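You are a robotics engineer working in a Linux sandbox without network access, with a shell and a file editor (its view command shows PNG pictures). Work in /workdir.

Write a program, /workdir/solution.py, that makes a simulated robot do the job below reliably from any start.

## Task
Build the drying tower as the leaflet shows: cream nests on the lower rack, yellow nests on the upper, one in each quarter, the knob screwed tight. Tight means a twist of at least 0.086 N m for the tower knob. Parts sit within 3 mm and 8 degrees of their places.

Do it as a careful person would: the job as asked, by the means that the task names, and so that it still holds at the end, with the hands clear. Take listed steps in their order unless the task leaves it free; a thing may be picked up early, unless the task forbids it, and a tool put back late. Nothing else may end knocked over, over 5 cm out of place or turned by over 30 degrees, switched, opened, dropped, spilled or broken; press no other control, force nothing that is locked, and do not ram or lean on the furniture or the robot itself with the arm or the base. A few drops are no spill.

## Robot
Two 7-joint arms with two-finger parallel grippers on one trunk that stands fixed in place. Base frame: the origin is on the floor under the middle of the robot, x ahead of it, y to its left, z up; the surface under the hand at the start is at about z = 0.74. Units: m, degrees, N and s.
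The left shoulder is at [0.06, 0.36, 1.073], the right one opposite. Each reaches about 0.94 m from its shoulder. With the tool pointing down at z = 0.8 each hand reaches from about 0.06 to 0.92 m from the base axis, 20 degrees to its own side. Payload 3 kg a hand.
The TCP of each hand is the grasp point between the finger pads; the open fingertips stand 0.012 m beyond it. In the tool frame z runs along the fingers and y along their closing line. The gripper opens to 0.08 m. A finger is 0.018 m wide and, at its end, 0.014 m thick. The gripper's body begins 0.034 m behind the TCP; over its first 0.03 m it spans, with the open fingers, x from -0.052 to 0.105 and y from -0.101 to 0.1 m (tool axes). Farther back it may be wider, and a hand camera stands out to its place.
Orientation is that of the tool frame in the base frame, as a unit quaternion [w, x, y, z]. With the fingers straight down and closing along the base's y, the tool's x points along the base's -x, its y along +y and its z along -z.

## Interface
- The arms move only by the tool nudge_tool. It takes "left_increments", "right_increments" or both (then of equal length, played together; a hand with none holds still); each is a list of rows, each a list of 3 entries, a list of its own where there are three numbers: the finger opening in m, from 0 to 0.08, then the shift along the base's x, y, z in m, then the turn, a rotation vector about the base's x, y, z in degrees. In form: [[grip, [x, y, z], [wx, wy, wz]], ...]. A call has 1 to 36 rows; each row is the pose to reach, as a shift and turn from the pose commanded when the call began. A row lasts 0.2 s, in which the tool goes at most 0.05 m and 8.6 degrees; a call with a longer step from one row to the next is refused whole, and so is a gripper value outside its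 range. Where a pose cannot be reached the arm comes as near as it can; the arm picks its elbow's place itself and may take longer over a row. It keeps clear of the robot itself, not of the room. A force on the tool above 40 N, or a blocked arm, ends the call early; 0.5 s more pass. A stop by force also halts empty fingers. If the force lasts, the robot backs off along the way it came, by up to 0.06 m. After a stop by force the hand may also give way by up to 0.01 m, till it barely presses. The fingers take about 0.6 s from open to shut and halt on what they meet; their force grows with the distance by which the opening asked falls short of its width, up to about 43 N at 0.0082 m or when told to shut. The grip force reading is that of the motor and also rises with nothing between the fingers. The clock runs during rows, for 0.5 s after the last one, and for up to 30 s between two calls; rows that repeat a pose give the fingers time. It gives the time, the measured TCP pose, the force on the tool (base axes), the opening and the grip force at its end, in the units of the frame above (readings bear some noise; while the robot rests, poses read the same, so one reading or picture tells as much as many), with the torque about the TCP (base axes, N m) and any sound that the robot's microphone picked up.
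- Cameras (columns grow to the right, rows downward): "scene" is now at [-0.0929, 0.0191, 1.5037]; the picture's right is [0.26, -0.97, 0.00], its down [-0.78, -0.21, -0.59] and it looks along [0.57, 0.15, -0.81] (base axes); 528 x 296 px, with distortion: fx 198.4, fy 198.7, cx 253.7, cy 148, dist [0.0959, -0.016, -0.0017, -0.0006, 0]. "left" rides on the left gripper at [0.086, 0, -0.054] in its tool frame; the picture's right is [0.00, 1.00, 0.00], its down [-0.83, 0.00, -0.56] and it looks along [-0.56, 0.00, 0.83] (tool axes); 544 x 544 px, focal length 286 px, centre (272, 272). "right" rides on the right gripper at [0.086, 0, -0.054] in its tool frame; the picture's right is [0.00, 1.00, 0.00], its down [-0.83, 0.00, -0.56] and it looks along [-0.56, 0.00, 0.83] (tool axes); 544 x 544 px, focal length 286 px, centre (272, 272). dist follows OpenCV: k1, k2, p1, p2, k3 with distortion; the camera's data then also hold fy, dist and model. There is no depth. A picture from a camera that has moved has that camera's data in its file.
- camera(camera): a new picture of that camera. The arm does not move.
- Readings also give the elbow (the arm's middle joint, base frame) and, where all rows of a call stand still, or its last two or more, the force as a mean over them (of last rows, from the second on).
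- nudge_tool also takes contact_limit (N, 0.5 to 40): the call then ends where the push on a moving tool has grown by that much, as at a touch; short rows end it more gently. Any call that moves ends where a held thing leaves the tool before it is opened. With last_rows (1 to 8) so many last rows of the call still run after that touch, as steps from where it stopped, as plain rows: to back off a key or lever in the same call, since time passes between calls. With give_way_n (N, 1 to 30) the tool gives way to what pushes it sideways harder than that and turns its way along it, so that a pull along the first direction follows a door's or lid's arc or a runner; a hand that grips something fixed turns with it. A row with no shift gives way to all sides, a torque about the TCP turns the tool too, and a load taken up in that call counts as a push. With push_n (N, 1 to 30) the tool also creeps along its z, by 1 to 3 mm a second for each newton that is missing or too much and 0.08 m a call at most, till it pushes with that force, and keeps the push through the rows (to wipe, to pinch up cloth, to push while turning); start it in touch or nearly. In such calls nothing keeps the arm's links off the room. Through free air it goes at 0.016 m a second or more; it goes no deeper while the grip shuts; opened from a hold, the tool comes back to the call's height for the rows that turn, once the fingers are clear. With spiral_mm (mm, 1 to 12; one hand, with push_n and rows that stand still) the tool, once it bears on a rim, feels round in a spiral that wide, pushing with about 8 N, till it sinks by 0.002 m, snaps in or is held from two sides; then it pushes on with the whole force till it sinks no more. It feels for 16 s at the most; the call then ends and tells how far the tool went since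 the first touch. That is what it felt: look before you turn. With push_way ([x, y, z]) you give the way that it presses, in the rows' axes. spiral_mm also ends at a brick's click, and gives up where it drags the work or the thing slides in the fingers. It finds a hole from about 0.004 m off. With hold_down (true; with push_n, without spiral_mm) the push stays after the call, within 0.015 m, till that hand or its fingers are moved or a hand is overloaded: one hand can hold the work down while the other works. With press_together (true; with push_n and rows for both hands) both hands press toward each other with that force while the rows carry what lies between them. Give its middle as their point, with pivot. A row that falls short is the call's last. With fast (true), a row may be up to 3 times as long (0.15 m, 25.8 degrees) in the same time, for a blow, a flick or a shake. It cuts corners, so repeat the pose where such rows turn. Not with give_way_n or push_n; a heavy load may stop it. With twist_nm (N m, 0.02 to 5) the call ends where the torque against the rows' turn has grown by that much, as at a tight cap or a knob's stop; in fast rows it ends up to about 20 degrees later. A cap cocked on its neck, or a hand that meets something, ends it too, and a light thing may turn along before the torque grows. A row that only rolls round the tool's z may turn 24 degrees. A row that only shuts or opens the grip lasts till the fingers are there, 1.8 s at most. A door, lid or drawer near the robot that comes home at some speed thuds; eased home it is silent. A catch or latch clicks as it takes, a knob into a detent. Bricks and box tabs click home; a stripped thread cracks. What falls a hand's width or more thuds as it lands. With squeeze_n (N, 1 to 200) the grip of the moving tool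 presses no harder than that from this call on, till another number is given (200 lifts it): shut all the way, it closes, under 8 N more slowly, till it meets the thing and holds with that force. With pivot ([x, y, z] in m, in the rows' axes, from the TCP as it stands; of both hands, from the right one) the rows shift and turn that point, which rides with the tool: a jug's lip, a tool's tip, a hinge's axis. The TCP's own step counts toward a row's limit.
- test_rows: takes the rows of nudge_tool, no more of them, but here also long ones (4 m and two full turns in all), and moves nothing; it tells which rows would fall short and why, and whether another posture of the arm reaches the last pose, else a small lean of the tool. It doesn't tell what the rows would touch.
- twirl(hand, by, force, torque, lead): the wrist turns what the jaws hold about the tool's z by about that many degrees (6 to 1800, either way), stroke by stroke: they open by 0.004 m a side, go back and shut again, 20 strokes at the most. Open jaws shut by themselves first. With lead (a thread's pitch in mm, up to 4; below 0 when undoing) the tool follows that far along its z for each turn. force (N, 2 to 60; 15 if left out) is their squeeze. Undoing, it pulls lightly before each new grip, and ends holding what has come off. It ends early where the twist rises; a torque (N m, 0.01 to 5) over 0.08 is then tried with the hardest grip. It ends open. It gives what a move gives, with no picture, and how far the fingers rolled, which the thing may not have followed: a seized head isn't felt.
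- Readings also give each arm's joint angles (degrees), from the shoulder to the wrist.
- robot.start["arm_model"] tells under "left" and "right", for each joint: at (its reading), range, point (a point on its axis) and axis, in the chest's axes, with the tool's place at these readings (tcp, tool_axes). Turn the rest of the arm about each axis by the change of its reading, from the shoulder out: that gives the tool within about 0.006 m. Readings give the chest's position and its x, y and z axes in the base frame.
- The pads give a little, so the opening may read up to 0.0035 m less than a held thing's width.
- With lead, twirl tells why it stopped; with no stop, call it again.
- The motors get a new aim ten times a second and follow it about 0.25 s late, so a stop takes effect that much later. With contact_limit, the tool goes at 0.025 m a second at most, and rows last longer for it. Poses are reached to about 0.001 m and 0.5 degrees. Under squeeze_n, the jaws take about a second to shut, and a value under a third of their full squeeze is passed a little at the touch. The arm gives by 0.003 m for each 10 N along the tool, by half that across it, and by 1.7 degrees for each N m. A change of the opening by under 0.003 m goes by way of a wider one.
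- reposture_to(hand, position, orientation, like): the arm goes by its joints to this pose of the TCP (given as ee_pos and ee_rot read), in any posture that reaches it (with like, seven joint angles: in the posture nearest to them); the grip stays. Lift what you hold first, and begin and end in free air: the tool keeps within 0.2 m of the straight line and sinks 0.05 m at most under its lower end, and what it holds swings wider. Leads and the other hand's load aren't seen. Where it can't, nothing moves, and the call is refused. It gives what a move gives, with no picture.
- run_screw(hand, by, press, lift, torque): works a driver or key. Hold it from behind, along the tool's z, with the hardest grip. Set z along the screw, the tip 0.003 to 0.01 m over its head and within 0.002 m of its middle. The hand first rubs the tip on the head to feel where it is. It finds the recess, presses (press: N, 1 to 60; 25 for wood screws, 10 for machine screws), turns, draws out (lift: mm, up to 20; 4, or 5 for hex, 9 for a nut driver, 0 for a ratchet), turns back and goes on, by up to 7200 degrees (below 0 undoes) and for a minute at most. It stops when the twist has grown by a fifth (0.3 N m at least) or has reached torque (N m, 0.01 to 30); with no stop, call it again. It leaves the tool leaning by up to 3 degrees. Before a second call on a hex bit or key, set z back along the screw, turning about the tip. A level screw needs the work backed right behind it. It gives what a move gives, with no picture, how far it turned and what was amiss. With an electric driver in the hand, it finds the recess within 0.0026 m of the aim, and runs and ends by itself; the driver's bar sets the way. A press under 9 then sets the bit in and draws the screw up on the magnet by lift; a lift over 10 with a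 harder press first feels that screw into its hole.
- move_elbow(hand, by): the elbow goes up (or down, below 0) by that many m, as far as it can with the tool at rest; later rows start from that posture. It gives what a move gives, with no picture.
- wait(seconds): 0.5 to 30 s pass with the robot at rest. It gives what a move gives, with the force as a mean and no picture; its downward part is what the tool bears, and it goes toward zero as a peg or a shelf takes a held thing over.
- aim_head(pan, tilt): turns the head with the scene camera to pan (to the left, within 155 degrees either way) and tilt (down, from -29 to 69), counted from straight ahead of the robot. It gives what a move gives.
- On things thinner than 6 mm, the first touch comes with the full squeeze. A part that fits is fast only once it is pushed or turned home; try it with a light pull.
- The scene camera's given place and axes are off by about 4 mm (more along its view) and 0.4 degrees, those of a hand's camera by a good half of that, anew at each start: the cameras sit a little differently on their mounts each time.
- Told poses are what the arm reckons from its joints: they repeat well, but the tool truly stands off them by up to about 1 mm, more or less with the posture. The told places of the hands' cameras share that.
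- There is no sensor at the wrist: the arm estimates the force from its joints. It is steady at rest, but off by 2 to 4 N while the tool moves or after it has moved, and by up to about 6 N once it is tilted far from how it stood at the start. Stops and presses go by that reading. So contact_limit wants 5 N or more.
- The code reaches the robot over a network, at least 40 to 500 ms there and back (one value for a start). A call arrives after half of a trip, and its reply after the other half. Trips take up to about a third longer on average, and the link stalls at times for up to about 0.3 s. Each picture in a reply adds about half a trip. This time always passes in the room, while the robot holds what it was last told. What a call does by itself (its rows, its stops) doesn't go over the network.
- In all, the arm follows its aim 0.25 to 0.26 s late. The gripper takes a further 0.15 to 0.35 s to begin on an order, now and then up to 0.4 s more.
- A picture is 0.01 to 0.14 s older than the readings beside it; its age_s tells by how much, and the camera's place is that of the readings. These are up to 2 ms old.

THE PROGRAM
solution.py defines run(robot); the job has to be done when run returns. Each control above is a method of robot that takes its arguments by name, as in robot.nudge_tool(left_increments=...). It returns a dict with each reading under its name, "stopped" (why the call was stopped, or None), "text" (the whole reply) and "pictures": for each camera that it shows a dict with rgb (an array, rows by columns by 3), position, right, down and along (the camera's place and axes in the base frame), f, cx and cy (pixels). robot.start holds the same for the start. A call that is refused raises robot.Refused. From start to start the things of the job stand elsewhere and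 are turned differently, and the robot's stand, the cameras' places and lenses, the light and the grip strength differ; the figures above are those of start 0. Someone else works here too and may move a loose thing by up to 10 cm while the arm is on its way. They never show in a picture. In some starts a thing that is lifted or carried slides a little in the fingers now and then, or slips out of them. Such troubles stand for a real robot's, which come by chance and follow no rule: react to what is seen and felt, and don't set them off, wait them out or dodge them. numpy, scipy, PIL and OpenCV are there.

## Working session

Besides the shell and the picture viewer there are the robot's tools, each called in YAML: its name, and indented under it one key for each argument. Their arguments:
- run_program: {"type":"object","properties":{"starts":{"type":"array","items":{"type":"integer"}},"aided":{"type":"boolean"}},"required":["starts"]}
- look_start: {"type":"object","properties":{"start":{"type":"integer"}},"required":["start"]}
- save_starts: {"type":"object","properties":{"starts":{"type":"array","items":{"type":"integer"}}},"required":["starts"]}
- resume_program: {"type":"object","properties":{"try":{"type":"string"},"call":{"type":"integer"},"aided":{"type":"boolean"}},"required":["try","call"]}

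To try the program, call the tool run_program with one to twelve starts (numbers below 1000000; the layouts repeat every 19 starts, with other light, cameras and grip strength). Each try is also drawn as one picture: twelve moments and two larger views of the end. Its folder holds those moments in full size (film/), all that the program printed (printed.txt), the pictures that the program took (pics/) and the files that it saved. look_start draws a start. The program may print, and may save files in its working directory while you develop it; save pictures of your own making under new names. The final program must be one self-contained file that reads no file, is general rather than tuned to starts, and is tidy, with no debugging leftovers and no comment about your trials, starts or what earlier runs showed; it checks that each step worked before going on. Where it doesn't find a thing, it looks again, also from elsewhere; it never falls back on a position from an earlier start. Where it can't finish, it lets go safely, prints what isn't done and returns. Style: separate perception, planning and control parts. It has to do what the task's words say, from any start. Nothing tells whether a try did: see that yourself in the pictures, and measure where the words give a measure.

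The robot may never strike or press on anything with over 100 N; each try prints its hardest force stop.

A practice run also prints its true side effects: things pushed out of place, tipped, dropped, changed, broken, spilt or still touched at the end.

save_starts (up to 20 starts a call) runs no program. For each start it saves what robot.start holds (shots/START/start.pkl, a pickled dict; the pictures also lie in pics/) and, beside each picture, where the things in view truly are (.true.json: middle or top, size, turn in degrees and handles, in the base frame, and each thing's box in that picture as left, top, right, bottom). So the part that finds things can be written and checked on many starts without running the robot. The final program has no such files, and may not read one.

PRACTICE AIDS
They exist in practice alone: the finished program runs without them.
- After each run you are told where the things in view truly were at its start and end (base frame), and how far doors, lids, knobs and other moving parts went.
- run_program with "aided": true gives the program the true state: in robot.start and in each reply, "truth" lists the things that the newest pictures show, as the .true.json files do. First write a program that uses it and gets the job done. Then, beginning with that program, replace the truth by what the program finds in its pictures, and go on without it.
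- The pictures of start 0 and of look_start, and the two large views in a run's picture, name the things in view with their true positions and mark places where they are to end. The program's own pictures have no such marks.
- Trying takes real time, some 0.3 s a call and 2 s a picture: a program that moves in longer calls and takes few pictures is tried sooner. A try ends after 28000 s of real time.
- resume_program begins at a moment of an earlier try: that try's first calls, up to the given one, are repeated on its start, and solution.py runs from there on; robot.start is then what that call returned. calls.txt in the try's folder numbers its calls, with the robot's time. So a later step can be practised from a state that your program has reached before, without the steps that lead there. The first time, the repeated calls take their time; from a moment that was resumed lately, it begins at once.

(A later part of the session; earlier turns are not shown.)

```bash
cd /workdir && sed -n 480,500p src/1_perception.py; sed -n 1,400p src/2_planning.py
```

```text
    def cell(self, points):
        index = np.rint((points[..., :2] - AREA_CORNER) / self.CELL).astype(int)
        return tuple(np.moveaxis(np.clip(index, 0, np.array(self.bare.shape) - 1), -1, 0))

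    def gap(self, points):
        level = np.clip((points[..., 2] - TABLE) // self.STEP, 0, self.LEVELS).astype(int)
        return self.slices[(level, *self.cell(points))]

    def strangers(self, view, parts, xy, reach):
        """Whether the picture shows an unknown thing near a place, where the table was bare."""
        grid = level_grid(xy - reach, (2 * reach, 2 * reach), 0.002, TABLE)
        unknown = view.sample(view.clear & ~accounted_for(view, parts), grid) > 0.5
        unknown &= (self.bare[self.cell(grid)] > 0.015) & (apart(grid, xy) < reach)
        return cv2.erode(unknown.astype(np.uint8), disc(5), borderValue=0).any()


# ======================================================================================
# Planning
#
# A pose of a hand is [x, y, z, yaw, lean] of its TCP; most functions take arrays of them.
# At yaw 0 the camera is on the robot's side. The hand leans about its closing line, toward
# its camera where lean is over 0.
# ======================================================================================

SIDE = {'left': 1, 'right': -1}
FINGERS_DOWN = Rotation.from_quat([0, 1, 0, 0])
WIDE_OPEN = 0.08
HIGH = TABLE + 0.32           # a hand at this height passes over all that stands on the table
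HOVER = 0.05                  # a hand looks from this far over the place where it will grip or let go
LEAST_GAP, SAFE_GAP, GOOD_GAP = 0.003, 0.011, 0.015
LOWEST_OVER_ROD = ROD_TIP - 0.029      # any lower, and the rod's tip would meet the hand
NEST_GRIP_IN_RACK = 0.020     # keeps the fingertips over the spokes and the camera's stalk over the rod
NEST_OPENING_IN_RACK = 0.060
FALLEN_GRIP = 0.0245          # along a fallen part's axis: high enough for the hand to lean over as it stands it up
LEAN_RANGE = (-56, 22)        # beyond these the hand or its camera meets the table


@dataclass
class World:
    """What is known."""
    tower: list = field(default_factory=list)
    loose: list = field(default_factory=list)
    room: Room = None
    open_room: Room = None                            # the room as it was when last no part was lost
    setbacks: list = field(default_factory=list)      # hands and poses at which something went wrong

    @property
    def rod(self):
        return Part(ROD, self.tower[0].pos)

    @property
    def parts(self):
        return self.loose + self.tower + ([self.rod] if self.tower else [])

    @property
    def deck(self):
        """The top rack, or the foot before there is one."""
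        return [part for part in self.tower if part.kind in (FOOT, RACK)][-1]

    @property
    def deck_nests(self):
        return [part for part in self.tower if part.kind in NESTS and part.pos[2] > self.deck.pos[2]]

    @property
    def deck_colour(self):
        return (None, CREAM, YELLOW)[sum(part.kind is RACK for part in self.tower)]

    @property
    def stack_top(self):
        return max(part.pos[2] + part.kind.height for part in self.tower if part.kind not in NESTS)

    @property
    def missing(self):
        """The kinds of part that the tower still lacks, in the leaflet's order."""
        kinds = list(LEAFLET_ORDER)
        for part in self.tower:
            kinds.remove(part.kind)
        return kinds

    @property
    def next_kind(self):
        return next(iter(self.missing), None)

    @property
    def lost(self):
        """The kinds of part that are neither on the tower nor known to lie anywhere."""
        return [kind for kind in KINDS if self.missing.count(kind) > sum(part.kind is kind for part in self.loose)]

    def admit(self, parts):
        for part in parts:
            if part.kind in self.lost and not any(overlap(part, other) for other in self.loose + self.tower):
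                self.loose.append(part)

    def add_to_tower(self, part):
        """Counts a part as done; one on the rod is taken to sit exactly in its place."""
        self.loose = [other for other in self.loose if other is not part]
        self.tower.append(part if part.kind in NESTS else replace(seat(self, part.kind), rot=part.rot))

    def on_rod(self, part):
        return apart(part.middle, self.rod.pos) < 0.015 and part.kind is not FOOT

    def on_deck(self, part):
        return apart(part.middle, self.rod.pos) < RACK_INSIDE and part.span[0] > self.deck.pos[2] + 0.001

    def move_tower(self, deck):
        """Takes over a new measurement of the deck for the whole tower and what lies on it."""
        old = replace(self.deck)
        swing = turn(wrap(deck.yaw - old.yaw, 90))
        for part in self.tower + [part for part in self.loose if self.on_deck(part)]:
            part.pos = at_height(deck.xy, old.pos[2]) + swing.apply(part.pos - old.pos)
        self.deck.rot = swing * old.rot

    def shift_tower(self, xy):
        self.move_tower(replace(self.deck, pos=at_height(xy, self.deck.pos[2])))


# ---- What an arm can reach ----

def shoulder(hand):
    return np.array([0.06, 0.36 * SIDE[hand], 1.073])


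def make_poses(pos, yaws, lean=0.0):
    poses = np.zeros((len(yaws), 5))
    poses[:, :3], poses[:, 3], poses[:, 4] = pos, yaws, lean
    return poses


def raised(poses, by):
    return poses + np.array([0, 0, by, 0, 0])


def orientation(poses):
    return Rotation.from_euler('ZY', poses[..., 3:] * [1, -1], degrees=True) * FINGERS_DOWN


def bearing(hand, poses):
    return yaw_of((poses[..., :2] - shoulder(hand)[:2]).T)


def wrist_turn(hand, poses):
    """How far the last joint is from the middle of its range."""
    return poses[..., 3] - bearing(hand, poses) + 45 * SIDE[hand]


def unwound(hand, poses):
    """The same poses, with the yaw that the wrist can take."""
    poses, twist = np.array(poses, float), wrist_turn(hand, poses)
    poses[..., 3] += wrap(twist) - twist
    return poses


def stretch(hand, poses):
    """The distance from the shoulder to the wrist."""
    along = orientation(poses).apply(UP)
    arm = poses[..., :3] - 0.207 * along - shoulder(hand)
    return np.hypot((arm * along).sum(-1), np.linalg.norm(np.cross(arm, along), axis=-1) - 0.088)


def reaches(hand, poses):
    length, most_turn = stretch(hand, poses), np.where(np.abs(poses[..., 4]) > 40, 100, 154)
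    return ((length > 0.24) & (length < 0.705) & (np.abs(wrist_turn(hand, poses)) < most_turn) &
            (SIDE[hand] * poses[..., 1] > -0.2))


def parking(hand):
    return np.array([0.38, 0.44 * SIDE[hand], HIGH, 0, 0])


def staging(hand, pose):
    """A high, upright pose on the arm's way out to a pose, with the wrist already turned for it."""
    return np.r_[shoulder(hand)[:2] + 0.5 * heading(bearing(hand, pose)), HIGH, pose[3], 0]


def easy_joints(hand, pose):
    """Roughly the joint angles for a pose with the elbow up."""
    out = bearing(hand, pose)
    return np.array([-SIDE[hand] * out, 0, 0, 130, 0, 55, SIDE[hand] * (pose[3] - out)])


# ---- How near a hand comes to things ----

def plate(xs, ys, z):
    xs, ys = (np.linspace(low, high, int((high - low) / 0.012) + 2) for low, high in (xs, ys))
    return [(x, y, z) for x in xs for y in ys]


def circle(radius, z):
    angles = np.linspace(0, 2 * np.pi, int(radius * 420) + 4, endpoint=False)
    return [(radius * np.cos(a), radius * np.sin(a), z) for a in angles]


HAND_BODY = np.array(
    plate((-0.021, 0.021), (-0.101, 0.101), -0.034) + plate((-0.052, -0.028), (-0.016, 0.016), -0.043) +
    plate((0.070, 0.105), (-0.023, 0.023), -0.036) + plate((0.030, 0.062), (-0.016, 0.016), -0.068) +
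    [(x, y, -0.07) for x in (-0.032, 0.032) for y in np.linspace(-0.1, 0.1, 11)] +
    circle(0.05, -0.11) + circle(0.06, -0.19))
WRIST = np.array(circle(0.14, -0.24))      # counts only for a hand that leans far over
FINGER = np.array([(x, y, z) for x in (-0.009, 0.009)
                   for y, z in ((0, 0.012), (0.015, 0.012), (0.016, -0.008), (0.028, -0.021))])


def hand_points(opening, load=None):
    """Points on the underside of the hand and of its load, in the tool's frame."""
    finger = FINGER + [0, opening / 2, 0]
    points = [HAND_BODY, finger, finger * [1, -1, 1]]
    if load is not None:
        rings = [point for radius in np.arange(load.kind.radius, 0, -0.018) for point in circle(radius, 0)]
        points.append(load.rot.apply(rings + circle(load.kind.radius, load.kind.height)) + load.pos)
    return np.concatenate(points)


def overlap(a, b):
    """Whether two sightings must be of the same thing."""
    level = apart(a.middle, b.middle)
    if (a.kind is RACK) != (b.kind is RACK):
        return abs(a.span[0] - b.span[0]) < 0.002 and level < 0.07
    return abs(a.middle[2] - b.middle[2]) < 0.012 and level < a.kind.radius + b.kind.radius - 0.015


def solids(part):
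    """A part as upright tubes round its middle: inner radius, outer radius and the height of the top."""
    if part.askew:
        return [(-1, np.hypot(part.kind.radius, part.kind.height / 2), part.span[1])]
    if part.kind is RACK:
        tubes = [(RACK_INSIDE, RACK.radius, RACK.height), (-1, HUB_RADIUS, RACK.height), (-1, RACK.radius, RACK_FLOOR)]
    else:
        tubes = [(-1, part.kind.radius, part.kind.height)]
    return [(inner, outer, part.pos[2] + top) for inner, outer, top in tubes]


def clearance(world, poses, points, ignore=()):
    """For each pose, the least gap between these points of the hand and anything else."""
    if np.abs(poses[:, 4]).min() > 40:
        points = np.concatenate([points, WRIST])
    placed = points @ orientation(poses).as_matrix().transpose(0, 2, 1) + poses[:, None, :3]
    gaps = np.where(placed[..., 2] < TABLE + 0.002, -1, world.room.gap(placed)).min(1)
    for part in world.parts:
        near = apart(poses, part.pos) < part.kind.radius + 0.3
        if near.any() and part not in ignore and part.kind not in ignore:
            out, z = apart(placed[near], part.middle), placed[near, :, 2]
            for inner, outer, top in solids(part):
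                gap = np.maximum(np.maximum(out - outer, inner - out), z - top).min(1)
                gaps[near] = np.minimum(gaps[near], gap)
    return gaps


@dataclass
class Option:
    cost: float
    hand: str
    pose: np.ndarray
    gap: float


def best(options):
    return min((option for option in options if option), key=lambda option: option.cost, default=None)


def best_pose(world, hand, poses, points, ignore=(), lift=HOVER, near_yaw=None):
    """The roomiest and least strained of these poses, or None if none will do."""
    poses = unwound(hand, poses)
    poses = poses[reaches(hand, poses) & reaches(hand, raised(poses, lift))]
    if not len(poses):
        return None
    gaps = clearance(world, poses, points, ignore)
    swing = wrist_turn(hand, poses) if near_yaw is None else poses[:, 3] - near_yaw
    costs = (100 * np.maximum(GOOD_GAP - gaps, 0) + 15 * np.maximum(0.035 - gaps, 0) + np.abs(poses[:, 4]) / 40 +
             20 * np.maximum(stretch(hand, poses) - 0.675, 0) + np.abs(swing) / 900)
    for failed in (pose for side, pose in world.setbacks if side == hand):
        costs += (apart(poses, failed) < 0.03) & (np.abs(wrap(poses[:, 3] - failed[3])) < 50)
    return best(Option(cost, hand, pose, gap) for cost, pose, gap in zip(costs, poses, gaps) if gap >= LEAST_GAP)


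# ---- Where to grip, and where things go ----

ALL_YAWS = np.arange(0, 360, 10)


def stands_on_table(part):
    return not part.askew and part.pos[2] < TABLE + RACK_FLOOR / 2


def in_rack(part):
    return part.kind in NESTS and not stands_on_table(part)


def opening_for(part):
    return NEST_OPENING_IN_RACK if in_rack(part) else part.kind.opening


def grip_point(part, lean=0.0):
    height = NEST_GRIP_IN_RACK if in_rack(part) else part.kind.grip_z
    return part.pos + UP * (height + 0.008 * abs(np.sin(np.radians(lean))))


def grip_yaws(part):
    """A rack is taken by its hub with the fingers between the spokes, the others any way round."""
    return part.yaw + np.arange(45, 360, 90) if part.kind is RACK else ALL_YAWS


def lowest_grip(part):
    """The lowest place for the TCP with a part on the tower."""
    point = grip_point(part)
    return point if part.kind in NESTS else at_height(point, max(point[2], LOWEST_OVER_ROD))


def grasp(world, part, hand, leans=(0, 12, -12, -24, -35), near_yaw=None):
    points = hand_points(opening_for(part))
    if world.on_rod(part):
        return best_pose(world, hand, make_poses(lowest_grip(part), grip_yaws(part)), points, [part, ROD])
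    if part.askew:
        return righting_grasp(world, part, hand)
    ignore, choice = [part, ROD] if part.kind is FOOT else [part], None
    for lean in leans:
        if choice is None or choice.cost > abs(lean) / 40 + 0.3:
            poses = make_poses(grip_point(part, lean), grip_yaws(part), lean)
            choice = best([choice, best_pose(world, hand, poses, points, ignore, near_yaw=near_yaw)])
    return choice


def upright_lean(axis):
    """The lean at which a load stands upright, from its axis in the tool's frame."""
    return np.degrees(np.arctan2(-axis[0], -axis[2]))


def tilt_left(load):
    """How far a load stays from upright when the hand leans as far as it can."""
    needed = upright_lean(load.axis)
    return abs(needed - np.clip(needed, *LEAN_RANGE))


def either_end_up(part):
    return [part, flipped(part)] if part.kind not in (KNOB, RACK) and part.tilt > 45 else [part]


def righting_grasp(world, fallen, hand):
    """A grasp of a fallen part from which the hand can best lean over to stand it up."""
    kind, options = fallen.kind, []
    yaws = np.r_[yaw_of(fallen.axis) + np.array([0, 180]), grip_yaws(fallen)[::1 if kind is RACK else 3]]
    for part, yaw, lean in product(either_end_up(fallen), yaws, (22, 12, 0, -12, -24, -35)):
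        point = part.pos + part.axis * (kind.grip_z if kind in NESTS else FALLEN_GRIP) + UP * 0.008 * (part.tilt > 135)
        lowest = part.span[0] + 0.0155 + 0.008 * abs(np.sin(np.radians(lean)))
        poses = make_poses(at_height(point, max(point[2], lowest)), [yaw], lean)
        load = replace(part, rot=orientation(poses[0]).inv() * part.rot)
        if abs(load.axis[1]) < 0.15 and (kind is not RACK or abs(upright_lean(load.axis)) < 16):
            option = best_pose(world, hand, poses, hand_points(opening_for(part)), [fallen])
            over_spoke = kind is RACK and abs(wrap(yaw - part.yaw, 90)) < 25
            options.append(option and replace(option, cost=option.cost + tilt_left(load) / 8 + over_spoke))
    return best(options)


def seat(world, kind, yaw=0):
    """Where the next part belongs. For a nest, yaw tells the quarter."""
    deck = world.deck
    if kind in NESTS:
        diagonal = yaw + wrap(deck.yaw + 45 - yaw, 90)
        return Part(kind, at_height(deck.xy + NEST_CIRCLE * heading(diagonal), deck.pos[2] + RACK_FLOOR))
    return Part(kind, at_height(deck.xy, world.stack_top), turn(deck.yaw if deck.kind is RACK else 0))


def is_seated(world, part):
    """Whether a part is the next one for the rod, and sits on it as it should."""
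    if part.kind is not world.next_kind or part.askew or not world.on_rod(part):
        return False
    in_line = part.kind is not RACK or world.deck.kind is FOOT or abs(wrap(part.yaw - world.deck.yaw, 90)) < 4
    return in_line and abs(part.pos[2] - world.stack_top) < 0.004


def placing(world, kind, hand, near_yaw=None):
    """The best pose for this hand to put the next part on the tower."""
    if kind in NESTS:       # with the camera toward the rod, which is taller than the hand's other side
        yaws = [yaw for yaw in world.deck.yaw + np.arange(45, 360, 90)
                if all(apart(seat(world, kind, yaw).pos, other.pos) > 2 * kind.radius + 0.002
                       for other in world.deck_nests + [part for part in world.loose if in_rack(part)])]
    else:
        yaws = grip_yaws(seat(world, kind))
    targets = [seat(world, kind, yaw) for yaw in yaws]
    if not targets:
        return None
    poses = make_poses([lowest_grip(target) for target in targets], yaws)
    ignore = [] if kind in NESTS else [ROD, *world.tower]
    return best_pose(world, hand, poses, hand_points(opening_for(targets[0])), ignore, near_yaw=near_yaw)


def next_grasp(world):
    """Which loose part goes on next, and how it is taken."""
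    kind, choices = world.next_kind, []
    for part, hand in product([part for part in world.loose if part.kind is kind and not part.askew], SIDE):
        rest = replace(world, loose=[other for other in world.loose if other is not part])
        place = placing(rest, kind, hand)
        upright = place and grasp(world, part, hand, leans=(0,), near_yaw=place.pose[3])
        option = upright or grasp(world, part, hand)
        if option:
            cost = option.cost + (0 if upright else 1.5) - (9 if world.on_deck(part) else 0)
            choices.append((cost + apart(part.pos, world.deck.pos), part, option))
    return min(choices, key=lambda choice: choice[0])[1:] if choices else (None, None)


def nest_viewpoints(world, nest, hand, near_yaw):
    """Poses over a nest on the tower, turned to either side so that the rod does not hide it; best first."""
    over, options = at_height(nest.pos, max(nest.pos[2] + 0.07, ROD_TIP - 0.012)), []
    for swing in (-40, 40):
        poses = make_poses(over, [yaw_of(nest.xy - world.deck.xy) + swing])
        options.append(best_pose(world, hand, poses, hand_points(NEST_OPENING_IN_RACK), lift=0, near_yaw=near_yaw))
    return sorted(filter(None, options), key=lambda option: option.cost)


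def close_viewpoints(world, kind, spot, hand):
    """Two poses over a spot, well turned from each other; or none."""
    points = hand_points(WIDE_OPEN)
    for rise, lean in product(np.array([0.045, 0.09, 0.14]) + kind.radius, (0, -24)):
        first = best_pose(world, hand, make_poses(spot + UP * rise, ALL_YAWS, lean), points, lift=0)
        for swing in (90, 55) if first else ():
            poses = make_poses(spot + UP * rise, first.pose[3] + np.array([-swing, swing]), lean)
            second = best_pose(world, hand, poses, points, lift=0, near_yaw=first.pose[3])
```

```bash
cd /workdir && sed -n 400,560p src/2_planning.py; cat src/3_control.py
```

```text
            second = best_pose(world, hand, poses, points, lift=0, near_yaw=first.pose[3])
            if second:
                return [replace(first, cost=first.cost + 20 * rise), second]
    return []


# ---- Where the tower is built, and what has to make way ----

def settled(world, part):
    """A part put exactly on the rod, table or rack that it was measured to be about on."""
    if part.kind is KNOB and apart(part.middle, world.rod.pos) < 0.01:
        return Part(KNOB, at_height(world.rod.pos, part.middle[2] - KNOB.height / 2))
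    floors = [TABLE] + [rack.pos[2] + RACK_FLOOR for rack in world.parts
                        if rack.kind is RACK and apart(rack.pos, part.pos) < RACK_INSIDE]
    floor = min(floors, key=lambda z: abs(z - part.pos[2]))
    rests = not part.askew and abs(floor - part.pos[2]) < 0.004
    return replace(part, pos=at_height(part.pos, floor)) if rests else part


def astray(world):
    """Loose parts that neither stand on the table nor are near their place on the tower; highest first."""
    def near_place(part):
        if part.kind is KNOB:      # it may be screwed on, so it is never pulled off a full stack
            return world.on_rod(part) and RACK not in world.missing
        return part.kind is world.deck_colour and world.on_deck(part) and not part.askew

    parts = [part for part in world.loose if not (stands_on_table(part) or near_place(part))]
    return sorted(parts, key=lambda part: -part.span[1])


def off_track(points, start, end):
    run = end[:2] - start[:2]
    along = np.clip((points[..., :2] - start[:2]) @ run / (run @ run + 1e-9), 0, 1)
    return apart(points, start[:2] + along[..., None] * run)


def crowds(part, foot, site):
    """Whether a part lies in the foot's way to a site, or under the racks there."""
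    return (off_track(part.pos, foot.pos, site) < FOOT.radius + part.kind.radius + 0.008 or
            apart(part.pos, site) < RACK.radius + part.kind.radius + 0.007)


def choose_site(world):
    """A place for the tower with room for the hands and in reach of both; if it can be, where the foot is."""
    foot, room = world.tower[0], world.room

    def suits(xy, spare):
        point = np.concatenate([xy, np.full_like(xy[..., :1], TABLE + 0.06)], -1)
        reach = np.maximum(*(apart(xy, shoulder(hand)) for hand in SIDE))
        return ((reach < 0.735 - spare) & (np.abs(xy[..., 1]) < 0.14) & (room.gap(point) > 0.135 + spare) &
                (room.bare[room.cell(point)] > FOOT.radius + spare))

    if suits(foot.xy, 0):
        return foot.xy
    cells = room.grid[::2, ::2, :2].reshape(-1, 2)
    sites = cells[suits(cells, 0.012)]

    def effort(site):
        return 8 * apart(site, foot.pos) + sum(
            crowds(part, foot, site) * (3 if part.kind is RACK else 1) for part in world.loose)

    return min(sites, key=effort, default=foot.xy)


def with_next_rack(world, site):
    """The world as it will be with the tower at this site and one more rack on it."""
    tower = [replace(part, pos=part.pos + at_height(site - world.deck.xy, 0)) for part in world.tower]
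    return replace(world, tower=tower + [Part(RACK, at_height(site, world.stack_top))])


def in_the_way(world, site):
    """Loose parts that hinder the next rack, or that could not be taken once it is on."""
    future = with_next_rack(world, site)

    def hemmed_in(part):
        options = (grasp(future, part, hand, leans=(lean,)) for lean, hand in product((0, 12, -12, -24), SIDE))
        return apart(part.pos, site) < 0.22 and not any(option and option.gap > SAFE_GAP for option in options)

    last_rack = sum(part.kind is RACK for part in world.loose) == 1
    return [part for part in world.loose if stands_on_table(part) and not (last_rack and part.kind is RACK)
            and (crowds(part, world.tower[0], site) or hemmed_in(part))]


def poses_holding(load, pos, yaws):
    """Poses that stand a load, given in the tool's frame, at pos: upright, or as nearly as the hand can lean."""
    poses = make_poses(pos, yaws, np.clip(upright_lean(load.axis), *LEAN_RANGE))
    poses[:, :3] -= orientation(poses).apply(load.pos)
    return raised(poses, -Part(load.kind, np.zeros(3), orientation(poses[0]) * load.rot).span[0])


def resting_place(world, hand, load, near, site, takers, taken=()):
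    """A pose to set a load down on the table, where one of the takers will get it with an upright hand."""
    kind, room = load.kind, world.room
    cells = room.grid[::3, ::3].reshape(-1, 3)
    leaning = abs(upright_lean(load.axis)) > 40
    fits = ((room.bare[room.cell(cells)] > kind.radius + (0.04 if leaning else 0.015)) &
            (off_track(cells, world.tower[0].pos, site) > FOOT.radius + kind.radius + 0.02) &
            (apart(cells, site) > max(0.165, RACK.radius + kind.radius + 0.02)) &
            (np.min([apart(cells, shoulder(taker)) for taker in takers], axis=0) < 0.74) &
            (apart(cells, shoulder(hand)) < 0.76))
    for spot, radius in [(other.middle, other.kind.radius) for other in world.loose] + [(spot, 0.03) for spot in taken]:
        fits &= apart(cells, spot) > radius + kind.radius + 0.025
    future = with_next_rack(world, site) if world.next_kind is RACK else world
    options, spare = [], []
    for spot in sorted(cells[fits], key=lambda cell: apart(cell, near))[::2]:
        down = best_pose(world, hand, poses_holding(load, spot, ALL_YAWS), hand_points(kind.opening))
        up = down and best(grasp(future, Part(kind, spot), taker, leans=(0,)) for taker in takers)
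        spare.append(down)
        if up and up.gap > SAFE_GAP:
            options.append(replace(down, cost=down.cost + up.cost + 2 * apart(spot, near)))
            if len(options) == 12:
                break
    return best(options) or best(spare)


def calibration_pose(room, hand):
    """A low place over much bare table, where the hand can turn all round."""
    world = World(room=room)
    cells = room.grid[::6, ::6].reshape(-1, 3)
    bare = cv2.blur((room.bare > 0).astype(np.float32), (61, 61))[room.cell(cells)]
    cells = cells[np.argsort(0.3 * np.abs(apart(cells, shoulder(hand)) - 0.52) - bare)]
    for height, cell in product((0.17, 0.25), cells[:150]):
        poses = make_poses(cell + UP * height, np.arange(0, 360, 30))
        if 0.35 < stretch(hand, poses[0]) < 0.6 and SIDE[hand] * cell[1] > -0.1:
            if clearance(world, poses, hand_points(WIDE_OPEN)).min() > 0.03:
                return poses[0]
    return np.array([0.5, 0.15 * SIDE[hand], HIGH, 0, 0])


# ---- Ways from pose to pose ----

def in_steps(waypoints, length, angle):
    """Poses along straight legs from the first waypoint on, as a list for each leg."""
    legs = []
    for start, end in zip(waypoints, waypoints[1:]):
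        change = end - start
        count = int(np.ceil(max(np.linalg.norm(change[:3]) / length, np.linalg.norm(change[3:]) / angle, 0.01)))
        legs.append(start + np.outer(np.arange(1, count + 1) / count, change))
    return legs


def route(world, hand, start, end, points):
    """Waypoints for the lowest clear way: up, across (drawn back if need be) and down."""
    wanted = min(GOOD_GAP, clearance(world, np.array([start, end]), points).min() - 0.002)
    floor, fallback = max(start[2], end[2]), (-np.inf, [end])
    heights = [floor] + [z for z in TABLE + np.array([0.11, 0.14, 0.17, 0.20, 0.32]) if z > floor + 0.005]
    ways = sorted(product(heights, (0, 0.07, 0.14), (0, 0.07, 0.14)), key=lambda way: 2 * way[0] + way[1] + way[2])
    for z, back_start, back_end in ways:
        first, last = raised(start, z - start[2]), raised(end, z - end[2])
        corners = [start, first, first - [back_start, 0, 0, 0, 0], last - [back_end, 0, 0, 0, 0], last, end]
        corners = [b for a, b in zip(corners, corners[1:]) if np.abs(b - a).max() > 1e-4] or [end]
        poses = np.concatenate(in_steps([start] + corners, 0.015, 7))
        length = stretch(hand, poses)
        if length.max() < max(0.708, length[0] + 0.002) and length.min() > 0.23:
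            gap = clearance(world, poses, points).min()
            if gap >= wanted:
                return corners
            fallback = max(fallback, (gap, corners), key=lambda option: option[0])
    return fallback[1]


# ======================================================================================
# Control
# ======================================================================================

class Trouble(Exception):
    """A step did not go as planned: the robot has to let go, look round and plan anew."""


class Arm:
    """One arm with its gripper and camera."""

    def __init__(self, robot, hand):
        self.robot, self.hand = robot, hand
        self.reply = robot.start
        self.lens = Lens()
        self.opening = WIDE_OPEN      # as commanded
        self.load = None              # the part that it holds, in the tool's frame
        self.last_stop = None         # why a call last ended early

    def reading(self, name):
        return np.array(self.reply[f'{self.hand}_{name}'], float)

    @property
    def width(self):
        return float(self.reading('grip_width'))

    @property
    def rotation(self):
        return Rotation.from_quat(np.roll(self.reading('ee_rot'), -1))

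    @property
    def pose(self):
        pos, axes = self.reading('ee_pos'), self.rotation.as_matrix()
        about = bearing(self.hand, pos) + SIDE[self.hand] * self.reading('joint angles')[6]
        yaw = about + wrap(yaw_of(axes[:, 1]) - 90 - about)
        return np.r_[pos, yaw, np.degrees(np.arctan2(axes[:2, 2] @ heading(yaw), -axes[2, 2]))]

    @property
    def points(self):
        return hand_points(self.width, self.load)

    def to_tool(self, part):
        back = self.rotation.inv()
        return Part(part.kind, back.apply(part.pos - self.pose[:3]), back * part.rot)

    def from_tool(self, part):
        return Part(part.kind, self.rotation.apply(part.pos) + self.pose[:3], self.rotation * part.rot)

    def call(self, control, **arguments):
        try:
            self.reply = control(**arguments)
        except self.robot.Refused as refusal:
            raise Trouble(f'the {self.hand} arm refused: {str(refusal).strip()}') from None
        self.last_stop = self.reply['stopped'] or self.last_stop

    def send(self, shifts, turns, **options):
        """Plays rows. Returns whether they ran to their end."""
        rows = [[self.opening, shift.tolist(), spin.tolist()] for shift, spin in zip(shifts, turns)]
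        self.call(self.robot.nudge_tool, **{f'{self.hand}_increments': rows}, **options)
        return not self.reply['stopped']

    def pause(self, rows, **options):
        self.send(np.zeros((rows, 3)), np.zeros((rows, 3)), **options)

    def play(self, poses, **options):
        for first in range(0, len(poses), 20):
            batch = poses[first:first + 20]
            turns = (orientation(batch) * self.rotation.inv()).as_rotvec(degrees=True)
            ended = self.send(batch[:, :3] - self.pose[:3], turns, **options)
            if self.load is not None:
                self.check_hold(wait=not ended)
            if not ended:
                return False
            if np.linalg.norm(self.pose[:3] - batch[-1, :3]) > 0.008 or np.abs(self.pose - batch[-1])[3:].max() > 4:
                raise Trouble(f'the {self.hand} hand fell short of its goal')
        return True

    def move(self, waypoints, step=0.04):
        """Goes through free air, coming to rest at each waypoint."""
        legs = in_steps([self.pose] + list(waypoints), step, 7.5)
        if not self.play(np.concatenate([np.vstack([leg, leg[-1], leg[-1]]) for leg in legs])):
            raise Trouble(f'the {self.hand} hand was stopped: {self.last_stop}')

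    def twisted_for(self, pose):
        """Whether the elbow is, or on the way to this pose would get, too far from straight up."""
        joints = self.reading('joint angles')
        drift = np.abs(joints - easy_joints(self.hand, self.pose))[[0, 2]].max()
        return drift + abs(wrist_turn(self.hand, pose) - wrist_turn(self.hand, self.pose)) / 4 > 42

    def reposture(self, pose):
        """Goes to a pose in free air by the joints, and has the elbow up there."""
        self.call(self.robot.reposture_to, hand=self.hand, position=pose[:3].tolist(),
                  orientation=np.roll(orientation(pose).as_quat(), 1).tolist(),
                  like=easy_joints(self.hand, pose).tolist())

    def feel_to(self, pose, force=6, step=0.005):
        """Goes slowly to a pose. Returns False if it touched something on the way."""
        return self.play(in_steps([self.pose, pose], step, 2)[0], contact_limit=force)

    def feel_round(self):
        """Rubs the load on what it has met till its hole slips over it."""
        self.pause(3, push_n=5, spiral_mm=4)
        self.check_hold(wait=True)

    def line_up(self, pose):
        """Goes to a pose nearby, as exactly as the arm can."""
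        for _ in range(3):
            self.move([pose], step=0.015)
            if apart(self.pose, pose) < 0.0005:
                break

    def rise(self, by):
        self.move([raised(self.pose, by)], step=0.015)

    def shut(self, kind):
        """Grips, and checks by the fingers' distance that the part is between them."""
        self.opening = 0.0
        self.pause(1, squeeze_n=kind.squeeze)
        self.pause(2)
        if abs(self.width - kind.width) > 0.004:
            width = self.width
            self.open(kind.opening)
            raise Trouble(f'the fingers shut to {width * 1000:.0f} mm, not on the {kind.name}')

    def open(self, opening):
        self.opening, self.load = opening, None
        self.pause(1)
        self.pause(1)

    def put_straight_down(self):
        """Lowers the load onto whatever is under it, and lets it go."""
        self.feel_to(raised(self.pose, TABLE - self.from_tool(self.load).span[0]), force=5)
        self.open(self.load.kind.opening)

    def check_hold(self, wait):
        if wait:
            self.pause(3)
        if self.width < self.load.kind.width - 0.006:
            name, self.load = self.load.kind.name, None
            raise Trouble(f'the {name} slipped out of the fingers')

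    def screw(self, turns, twist):
        """Screws in strokes for so many turns at most, and ends open. Returns whether the twist was reached."""
        self.load = None
        for _ in range(turns // 3):
            self.call(self.robot.twirl, hand=self.hand, by=1080, force=15, torque=twist, lead=THREAD_PITCH_MM)
            self.opening = min(max(self.width, KNOB.opening), WIDE_OPEN)
            if self.reply['stopped']:
                return 'rose to the torque' in self.reply['stopped']
        return False

    def look(self):
        picture = self.robot.camera(camera=self.hand)['pictures'][self.hand]
        return View(picture, self.lens, self.pose[:3], self.width)
```

```bash
cd /workdir && cat src/4_job.py
```

```text
# ======================================================================================
# The job
# ======================================================================================

NEST_TOLERANCE = 0.0017
MAX_TROUBLES, MAX_STEPS = 5, 80

# Rounds of places to look from, each as x, y toward the hand's own side, and yaw.
OVERVIEWS = (((0.38, 0.22, 0), (0.66, 0.22, 0)),
             ((0.52, 0.10, 0), (0.55, 0.30, -80), (0.62, 0.20, -160)),
             ((0.45, 0.34, 0), (0.55, 0.05, 70), (0.72, 0.10, 0)))


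class Builder:
    def __init__(self, robot):
        self.arms = {hand: Arm(robot, hand) for hand in SIDE}
        self.world = World()
        self.calibrated = False
        self.in_doubt = True          # whether the robot has to look round before it goes on
        self.just_surveyed = False
        self.taken_from = None        # where the part in the hand was picked up

    # ---- Getting about ----

    def follow_route(self, arm, pose):
        if self.world.room is None:
            arm.move([raised(arm.pose, max(HIGH - arm.pose[2], 0)), pose])
        else:
            arm.move(route(self.world, arm.hand, arm.pose, pose, arm.points))

    def travel(self, arm, pose):
        """Goes to a pose by a clear way. An empty arm that would twist up is straightened high over the table."""
        pose = unwound(arm.hand, pose)
        if arm.load is None and arm.twisted_for(pose):
            self.follow_route(arm, staging(arm.hand, arm.pose))
            arm.reposture(staging(arm.hand, pose))
        self.follow_route(arm, pose)

    def park(self, arm):
        goal = parking(arm.hand)
        if np.abs(arm.pose - goal)[:3].max() > 0.01:
            self.travel(arm, goal)

    def take_turn(self, hand):
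        """Gives the table to one arm."""
        for arm in self.arms.values():
            if arm.hand != hand:
                self.park(arm)
        return self.arms[hand]

    def look_from(self, hand, pose, opening):
        arm = self.take_turn(hand)
        arm.opening = opening
        self.travel(arm, pose)
        return arm.look()

    # ---- Looking round ----

    def overview(self, stations):
        """Pictures from high up, by both hands."""
        return [self.look_from(hand, np.array([x, 0.08 + side * y, HIGH + 0.02, side * yaw, 0]), WIDE_OPEN)
                for hand, side in SIDE.items() for x, y, yaw in stations]

    def calibrate(self):
        """Learns how each camera sits on its hand. Returns the pictures taken for it."""
        views = self.overview(OVERVIEWS[0])
        for arm in self.arms.values():
            arm.lens.paint = measure_paint([view for view in views if view.lens is arm.lens])
        self.world.room = Room(views, [])
        for hand in reversed(SIDE):
            pose, close = calibration_pose(self.world.room, hand), []
            for twist in np.array([130, 45, -45, -130]) * SIDE[hand]:
                pose[3] += twist - wrist_turn(hand, pose)
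                close.append(self.look_from(hand, pose, WIDE_OPEN))
            if calibrate(close + [view for view in views if view.lens is close[0].lens]) > 0.5:
                print(f'The {hand} camera could not be checked against the table.')
            views += close
        self.calibrated = True
        return views

    def find_tower(self, views):
        """Returns whether the tower's deck was seen; if not, the tower is taken to be where it was."""
        world = self.world
        kind, base = (world.deck.kind, world.deck.pos[2]) if world.tower else (FOOT, TABLE)
        sightings = [sighting for view in views for sighting in detect(kind, view, base)
                     if not world.tower or apart(sighting.part.pos, world.deck.pos) < 0.13]
        for deck in confirmed(sightings, views, [])[:1]:
            world.tower = world.tower or [deck]
            world.move_tower(deck)
            return True
        return False

    def take_stock(self, views):
        """Finds the tower, and the loose parts that stand on the table or in a rack."""
        world = self.world
        stood, world.loose = [part for part in world.loose if stands_on_table(part)], []

        def surely_upright(part):
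            """From high up, a spacer or knob that has fallen over looks much like one that stands."""
            unmoved = any(old.kind is part.kind and apart(old.pos, part.pos) < 0.006 for old in stood)
            return part.kind not in (SPACER, KNOB) or world.open_room is None or unmoved

        if self.find_tower(views):
            world.tower = [part for part in world.tower if part not in world.deck_nests]
        if world.tower:
            for kind in world.lost:
                world.admit(filter(surely_upright, find_on_table(kind, views, world.tower + [world.rod])))
            for rack in [part for part in [world.deck] + world.loose if part.kind is RACK]:
                for kind in (kind for kind in world.lost if kind in NESTS):
                    world.admit(find_in_rack(kind, rack, views, [world.rod]))
            world.room = Room(views, world.parts)
        print('stock', [(part.kind.name[:3], *part.pos.round(3).tolist()) for part in world.loose], [k.name for k in world.lost])

    def find_fallen(self, views):
        """Looks from near by wherever the colour of a lost part shows."""
        world = self.world
        for kind in world.lost:
            for spot in likely_spots(kind, views, world.parts, world.open_room):
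                choices = [close_viewpoints(world, kind, spot, hand) for hand in SIDE]
                if kind in world.lost and any(choices):
                    options = min(filter(None, choices), key=lambda options: options[0].cost + options[1].cost)
                    close = [self.look_from(option.hand, option.pose, WIDE_OPEN) for option in options]
                    part = find_any_way_up(kind, spot, close, world.parts)
                    print('fallen', kind.name, spot.round(3), part and (part.middle.round(4), part.axis.round(2)))
                    if part is not None:
                        world.admit([settled(world, part)])
                        world.room = Room(views + close, world.parts)

    def survey(self, views):
        """Takes stock from these pictures, and from more as long as a part is lost."""
        world = self.world
        for stations in (*OVERVIEWS[1:], None):
            self.take_stock(views)
            if world.lost and world.open_room:
                self.find_fallen(views)
            if not stations or not world.lost or any(part.kind is RACK for part in astray(world)):
                break
            views = views + self.overview(stations)
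        if not world.tower:
            raise Trouble('the foot is not to be seen')
        if not world.lost:
            world.open_room = world.room
        deck_clear = not any(world.on_deck(part) for part in astray(world))
        for part in sorted(world.loose, key=lambda part: part.kind not in NESTS):
            if part.kind is world.deck_colour and world.on_deck(part) and deck_clear:
                self.inspect_nest(part, SIDE)
            elif part.kind is not KNOB and is_seated(world, part):
                world.add_to_tower(part)
        self.in_doubt, self.just_surveyed = False, True

    # ---- Checks on the way ----

    def locate_tower(self, view, covers=()):
        world, expected = self.world, replace(self.world.deck)
        guesses = expected, with_spokes(expected, view)
        sighting = max((fit(guess, view, covers=[world.rod, *covers]) for guess in guesses), key=quality)
        if sighting.good:
            world.move_tower(sighting.part)
        if not (sighting.good and sighting.bears_out(expected, 0.014)):
            raise Trouble('the tower is not where it was')

    def check_nests(self, view, covers=()):
        for nest in self.world.deck_nests:
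            sighting = fit(nest, view, covers=[self.world.rod, *covers])
            if sighting.seen > 0.8 and not sighting.bears_out(nest, 0.005):
                raise Trouble(f'a {nest.kind.name} has left its place')

    def check_round(self, view, part, reach):
        if not self.just_surveyed and self.world.room.strangers(view, self.world.parts, part.xy, reach):
            raise Trouble(f'something new lies by the {part.kind.name}')

    def check_load(self, arm, view):
        """Follows a part that has slid down between the fingers."""
        held = arm.from_tool(arm.load)
        sighting = fit(held, view, covers=[self.world.rod], moves=0.4 * UP_AND_DOWN)
        print(f'   in hand {held.kind.name} {(sighting.part.pos - held.pos)[2] * 1000:.1f} m{sighting.match:.2f}')
        if sighting.match > 0.6 and abs(sighting.part.pos[2] - held.pos[2]) > 0.002:
            arm.load = arm.to_tool(sighting.part)

    # ---- Picking up and setting down ----

    def reach_for(self, part, option):
        """Brings the open fingers round a part, correcting its place on the way."""
        world, arm, kind, planned = self.world, self.arms[option.hand], part.kind, replace(part)
        view = self.look_from(arm.hand, raised(option.pose, HOVER), opening_for(part))
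        covers = [] if kind is FOOT or (kind is KNOB and world.on_rod(part)) else [world.rod]
        sighting = fit(part, view, covers=covers)
        if world.on_deck(part) and kind is not RACK and sighting.seen < 0.6:
            self.locate_tower(view)
        elif sighting.bears_out(part, 0.014):
            part.pos, part.rot = sighting.part.pos, sighting.part.rot
        else:
            raise Trouble(f'the {kind.name} is not where it was')
        self.check_round(view, part, kind.radius + 0.04)
        pose = option.pose + np.r_[part.xy - planned.xy, 0, wrap(part.yaw - planned.yaw), 0]
        arm.move([raised(pose, 0.035)], step=0.015)
        if not arm.feel_to(pose):
            raise Trouble(f'the hand touched something on its way to the {kind.name}')
        if stands_on_table(part):
            sighting = fit(part, arm.look(), covers=covers)
            if sighting.match < 0.3 or apart(sighting.part.pos, part.pos) > 0.006:
                raise Trouble(f'the {kind.name} has moved')
        return arm

    def pick(self, part, option, lift=HOVER):
        arm = self.reach_for(part, option)
        arm.shut(part.kind)
        arm.load = min(map(arm.to_tool, either_end_up(part)), key=tilt_left)
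        arm.load.pos[1] = 0
        self.taken_from = part.pos
        if part.kind is not FOOT:
            self.world.loose.remove(part)
        arm.rise(max(lift, ROD_TIP + 0.02 - part.pos[2]) if self.world.on_rod(part) else lift)
        return arm

    def lower_onto_table(self, arm, spot, yaw, regardless):
        """Returns whether the load got down to the table there; unless regardless, it is lifted again if not."""
        world, kind = self.world, arm.load.kind
        self.travel(arm, raised(poses_holding(arm.load, spot, [yaw])[0], HOVER))
        view = arm.look()
        self.check_load(arm, view)
        in_view = world.parts + [arm.from_tool(arm.load)]
        if regardless or not world.room.strangers(view, in_view, spot[:2], kind.radius + 0.015):
            pose = unwound(arm.hand, poses_holding(arm.load, spot, [yaw])[0])
            arm.feel_to(raised(pose, 0.0015 if kind in NESTS else -0.002), force=5)
            if regardless or arm.pose[2] < pose[2] + 0.007:
                return True
            arm.rise(HOVER)
        return False

    def set_down(self, arm, site, takers):
        """Stands the held part on a free place on the table."""
        world, kind, taken = self.world, arm.load.kind, []
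        for last_try in (False, False, False, True):
            option = resting_place(world, arm.hand, arm.load, self.taken_from, site, takers, taken)
            pose = option.pose if option else arm.pose
            taken.append(at_height(pose[:3] + orientation(pose).apply(arm.load.pos), TABLE))
            if self.lower_onto_table(arm, taken[-1], pose[3], regardless=last_try or not option):
                break
        part = Part(kind, taken[-1], turn(arm.from_tool(arm.load).yaw))
        arm.open(kind.opening)
        arm.rise(HOVER)
        sighting = fit(part, arm.look(), covers=[world.rod])
        if not (sighting.good and sighting.bears_out(part, 0.014)):
            raise Trouble(f'the {kind.name} does not stand where it was set down')
        world.loose.append(sighting.part)

    def move_foot(self, site):
        world = self.world
        foot = world.tower[0]
        options = [grasp(world, foot, hand, leans=(0,)) for hand in SIDE]
        option = best(option for option in options if option and reaches(option.hand, np.r_[site, option.pose[2:]]))
        if option is None:
            raise Trouble('neither hand can move the foot')
        arm = self.pick(foot, option, lift=0.007)
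        if not arm.feel_to(np.r_[arm.pose[:2] + site - foot.xy, arm.pose[2:]], force=9):
            print('The foot met something on its way.')
        arm.feel_to(raised(arm.pose, -0.006), force=8)
        foot.pos = at_height(arm.from_tool(arm.load).pos, TABLE)
        arm.open(FOOT.opening)
        arm.rise(HOVER)
        self.locate_tower(arm.look())

    # ---- Adding to the tower ----

    def bring_over(self, arm, yaw, height):
        """Carries the load to this height over its seat, and measures both again there."""
        kind = arm.load.kind
        self.travel(arm, poses_holding(arm.load, at_height(seat(self.world, kind, yaw).pos, height), [yaw])[0])
        view = arm.look()
        self.check_load(arm, view)
        if kind is not RACK:
            self.locate_tower(view, [arm.from_tool(arm.load)])
        return seat(self.world, kind, yaw)

    def lay_nest(self, arm, yaw):
        world, kind = self.world, arm.load.kind
        target = self.bring_over(arm, yaw, world.deck.pos[2] + HOVER)
        pose = poses_holding(arm.load, target.pos + UP * 0.001, [yaw_of(target.xy - world.deck.xy)])[0]
        pose = unwound(arm.hand, pose)
        pose[2] = max(pose[2], grip_point(target)[2])
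        arm.line_up(raised(pose, 0.02))
        arm.feel_to(pose, force=5)
        if arm.pose[2] > pose[2] + 0.004:
            raise Trouble(f'something is in the way of the {kind.name}')
        arm.open(NEST_OPENING_IN_RACK)
        arm.rise(HOVER)
        world.loose.append(target)
        self.inspect_nest(target, [arm.hand])

    def inspect_nest(self, nest, hands):
        """Measures a nest on the tower from near by, and counts it as done if it lies in its place."""
        world, errors = self.world, []
        choices = [nest_viewpoints(world, nest, hand, self.arms[hand].pose[3]) for hand in hands]
        if not any(choices):
            raise Trouble(f'the {nest.kind.name} cannot be seen from near by')
        for option in min(filter(None, choices), key=lambda options: options[0].cost - 5 * len(options)):
            view = self.look_from(option.hand, option.pose, NEST_OPENING_IN_RACK)
            self.locate_tower(view)
            sighting = fit(nest, view, covers=[world.rod])
            if not sighting.bears_out(nest, 0.014):
                raise Trouble(f'the {nest.kind.name} does not lie flat in its quarter')
            place = seat(world, nest.kind, yaw_of(nest.xy - world.deck.xy)).pos
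            errors.append(sighting.part.pos - place)
            nest.pos = place + np.mean(errors, axis=0)
        miss = np.linalg.norm(np.mean(errors, axis=0))
        print(f'A {nest.kind.name} lies {miss * 1000:.1f} mm from its place.')
        if miss < NEST_TOLERANCE:
            world.add_to_tower(nest)

    def meet_rod(self, arm, yaw, lead_in):
        """Gets the load's hole over the rod's tip, by lead_in if it can. Returns how far it is on."""
        world = self.world
        target = self.bring_over(arm, yaw, ROD_TIP + 0.02)
        touch = unwound(arm.hand, poses_holding(arm.load, at_height(target.xy, ROD_TIP), [yaw])[0])
        arm.line_up(raised(touch, 0.004))
        arm.feel_to(raised(touch, -lead_in - 0.002), force=5, step=0.0015)
        print(f'The {target.kind.name} went {(touch[2] - arm.pose[2]) * 1000:.1f} mm down the rod.')
        if arm.pose[2] > touch[2] - lead_in:
            arm.feel_round()
            world.shift_tower(arm.from_tool(arm.load).xy)
            print(f'The {target.kind.name} went {(touch[2] - arm.pose[2]) * 1000:.1f} mm down the rod after the spiral, {(arm.pose - touch)[:2] * 1000}.')
        return touch[2] - arm.pose[2]

    def slide_on(self, arm, yaw):
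        world, kind = self.world, arm.load.kind
        if self.meet_rod(arm, yaw, lead_in=0.007) < 0.007:
            raise Trouble(f'the {kind.name} missed the rod')
        way = min(arm.from_tool(arm.load).pos[2] - world.stack_top + 0.002, arm.pose[2] - LOWEST_OVER_ROD)
        arm.feel_to(raised(arm.pose, -way), force=5)
        held = arm.from_tool(arm.load)
        if kind is RACK and held.pos[2] < ROD_TIP - 0.03 and not rod_shows(held, arm.look()):
            raise Trouble('the rack missed the rod')
        arm.open(kind.opening)
        arm.rise(ROD_TIP + 0.04 - arm.pose[2])
        target = replace(seat(world, kind), rot=turn(held.yaw))
        if kind is RACK:
            sighting = fit(target, arm.look(), covers=[world.rod], moves=MOVES[[0, 1, 2, 5]])
        else:
            sighting = fit(target, arm.look(), moves=UP_AND_DOWN)
        print(f'seated {sighting.part.pos - target.pos} {sighting.match}')
        if not (sighting.bears_out(target, 0.006) and is_seated(world, sighting.part)):
            raise Trouble(f'the {kind.name} is not seated')
        world.add_to_tower(sighting.part)

    def tighten(self, arm):
        """Screws home the knob, which is on the rod and between the fingers."""
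        world = self.world
        tight = arm.screw(15, TIGHT_TWIST)
        world.shift_tower(arm.pose)
        arm.open(KNOB.opening)
        arm.rise(HOVER)
        other_sides = close_viewpoints(world, KNOB, seat(world, KNOB).middle, arm.hand)
        for pose in [arm.pose] + [option.pose for option in other_sides] if tight else ():
            view = self.look_from(arm.hand, pose, KNOB.opening)
            self.locate_tower(view, [seat(world, KNOB)])
            knob = seat(world, KNOB)
            sighting = fit(knob, view, moves=UP_AND_DOWN)
            print(f'seated {sighting.part.pos[2] - world.stack_top} {sighting.match}')
            if sighting.bears_out(knob, 0.003):
                world.add_to_tower(knob)
                return self.check_nests(view, [knob])
        raise Trouble('the knob is not screwed home')

    # ---- The order of things ----

    def move_aside(self, parts, site):
        """Stands the first of these parts that a hand can take on the table. Returns whether there was one."""
        for part in parts:
            option = best(grasp(self.world, part, hand) for hand in SIDE)
            if option:
                print(f'Moving a {part.kind.name} aside.')
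                self.set_down(self.pick(part, option), site, list(SIDE))
                return True
        return False

    def make_room(self):
        """Does one thing that the next rack has to wait for. Returns False if there is none."""
        world = self.world
        site = choose_site(world) if len(world.tower) == 1 else world.deck.xy
        if self.move_aside(in_the_way(world, site), site):
            return True
        if apart(site, world.deck.pos) > 0:
            print('Moving the foot to where both hands can work on it.')
            self.move_foot(site)
            return True
        return False

    def look_ahead(self, place):
        """A rack in the hand hides the tower, so the hand looks at the tower first."""
        view = self.look_from(place.hand, raised(place.pose, ROD_TIP + 0.03 - place.pose[2]), RACK.opening)
        self.locate_tower(view)
        self.check_nests(view)
        self.check_round(view, self.world.deck, RACK.radius + 0.02)

    def add_next(self):
        world, kind = self.world, self.world.next_kind
        part, option = next_grasp(world)
        if part is None:
            raise Trouble(f'no {kind.name} can be reached')
        if kind is KNOB and world.on_rod(part):
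            arm = self.reach_for(part, option)
            world.loose.remove(part)
            return self.tighten(arm)
        place = placing(world, kind, option.hand) if kind is RACK else None
        if place:
            self.look_ahead(place)
        arm = self.pick(part, option)
        place = place or placing(world, kind, arm.hand, arm.pose[3])
        if place is None or option.pose[4] != 0:
            print(f'Bringing a {kind.name} nearer.')
            self.set_down(arm, world.deck.xy, [hand for hand in SIDE if placing(world, kind, hand)] or list(SIDE))
        elif kind in NESTS:
            self.lay_nest(arm, place.pose[3])
        elif kind is KNOB:
            if self.meet_rod(arm, place.pose[3], lead_in=0.004) < 0.001:
                raise Trouble('the knob missed the rod')
            self.tighten(arm)
        else:
            self.slide_on(arm, place.pose[3])

    def step(self):
        world = self.world
        if self.move_aside(astray(world), world.deck.xy):
            self.in_doubt = True
        elif not (world.next_kind is RACK and self.make_room()):
            self.add_next()
        self.just_surveyed = False

    def let_go(self):
        """Sets down what a hand still holds, and takes both hands out of the way."""
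        world = self.world
        for arm in sorted(self.arms.values(), key=lambda arm: arm.pose[2]):
            if arm.opening == 0 and (arm.load is None or arm.load.kind is FOOT):
                arm.open(min(arm.width + 0.02, WIDE_OPEN))
            over_tower = world.tower and apart(arm.pose, world.deck.pos) < 0.1
            clear = ROD_TIP + 0.055 if over_tower else TABLE + 0.065
            if arm.pose[2] < clear - 0.005:
                arm.rise(clear - arm.pose[2])
            try:
                if arm.load is not None:
                    self.set_down(arm, world.deck.xy, list(SIDE))
            finally:
                if arm.load is not None:
                    arm.put_straight_down()
            self.park(arm)

    def note(self, trouble):
        print(f'Trouble: {trouble}.')
        arm = min(self.arms.values(), key=lambda arm: arm.pose[2])
        self.world.setbacks.append((arm.hand, arm.pose))
        self.in_doubt = True

    def build(self):
        for _ in range(MAX_STEPS):
            try:
                if not self.calibrated:
                    self.survey(self.calibrate())
                elif self.in_doubt:
                    self.let_go()
                    self.survey(self.overview(OVERVIEWS[0]))
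                if self.world.next_kind is None:
                    return
                self.step()
            except Trouble as trouble:
                self.note(trouble)
                if len(self.world.setbacks) > MAX_TROUBLES:
                    return

    def finish(self):
        for _ in range(3):
            try:
                return self.let_go()
            except Trouble as trouble:
                self.note(trouble)


def run(robot):
    builder = Builder(robot)
    builder.build()
    builder.finish()
    left = [kind.name for kind in builder.world.missing]
    print(f'Not done: {", ".join(left)}.' if left else 'The tower is built and its knob is tight.')
```

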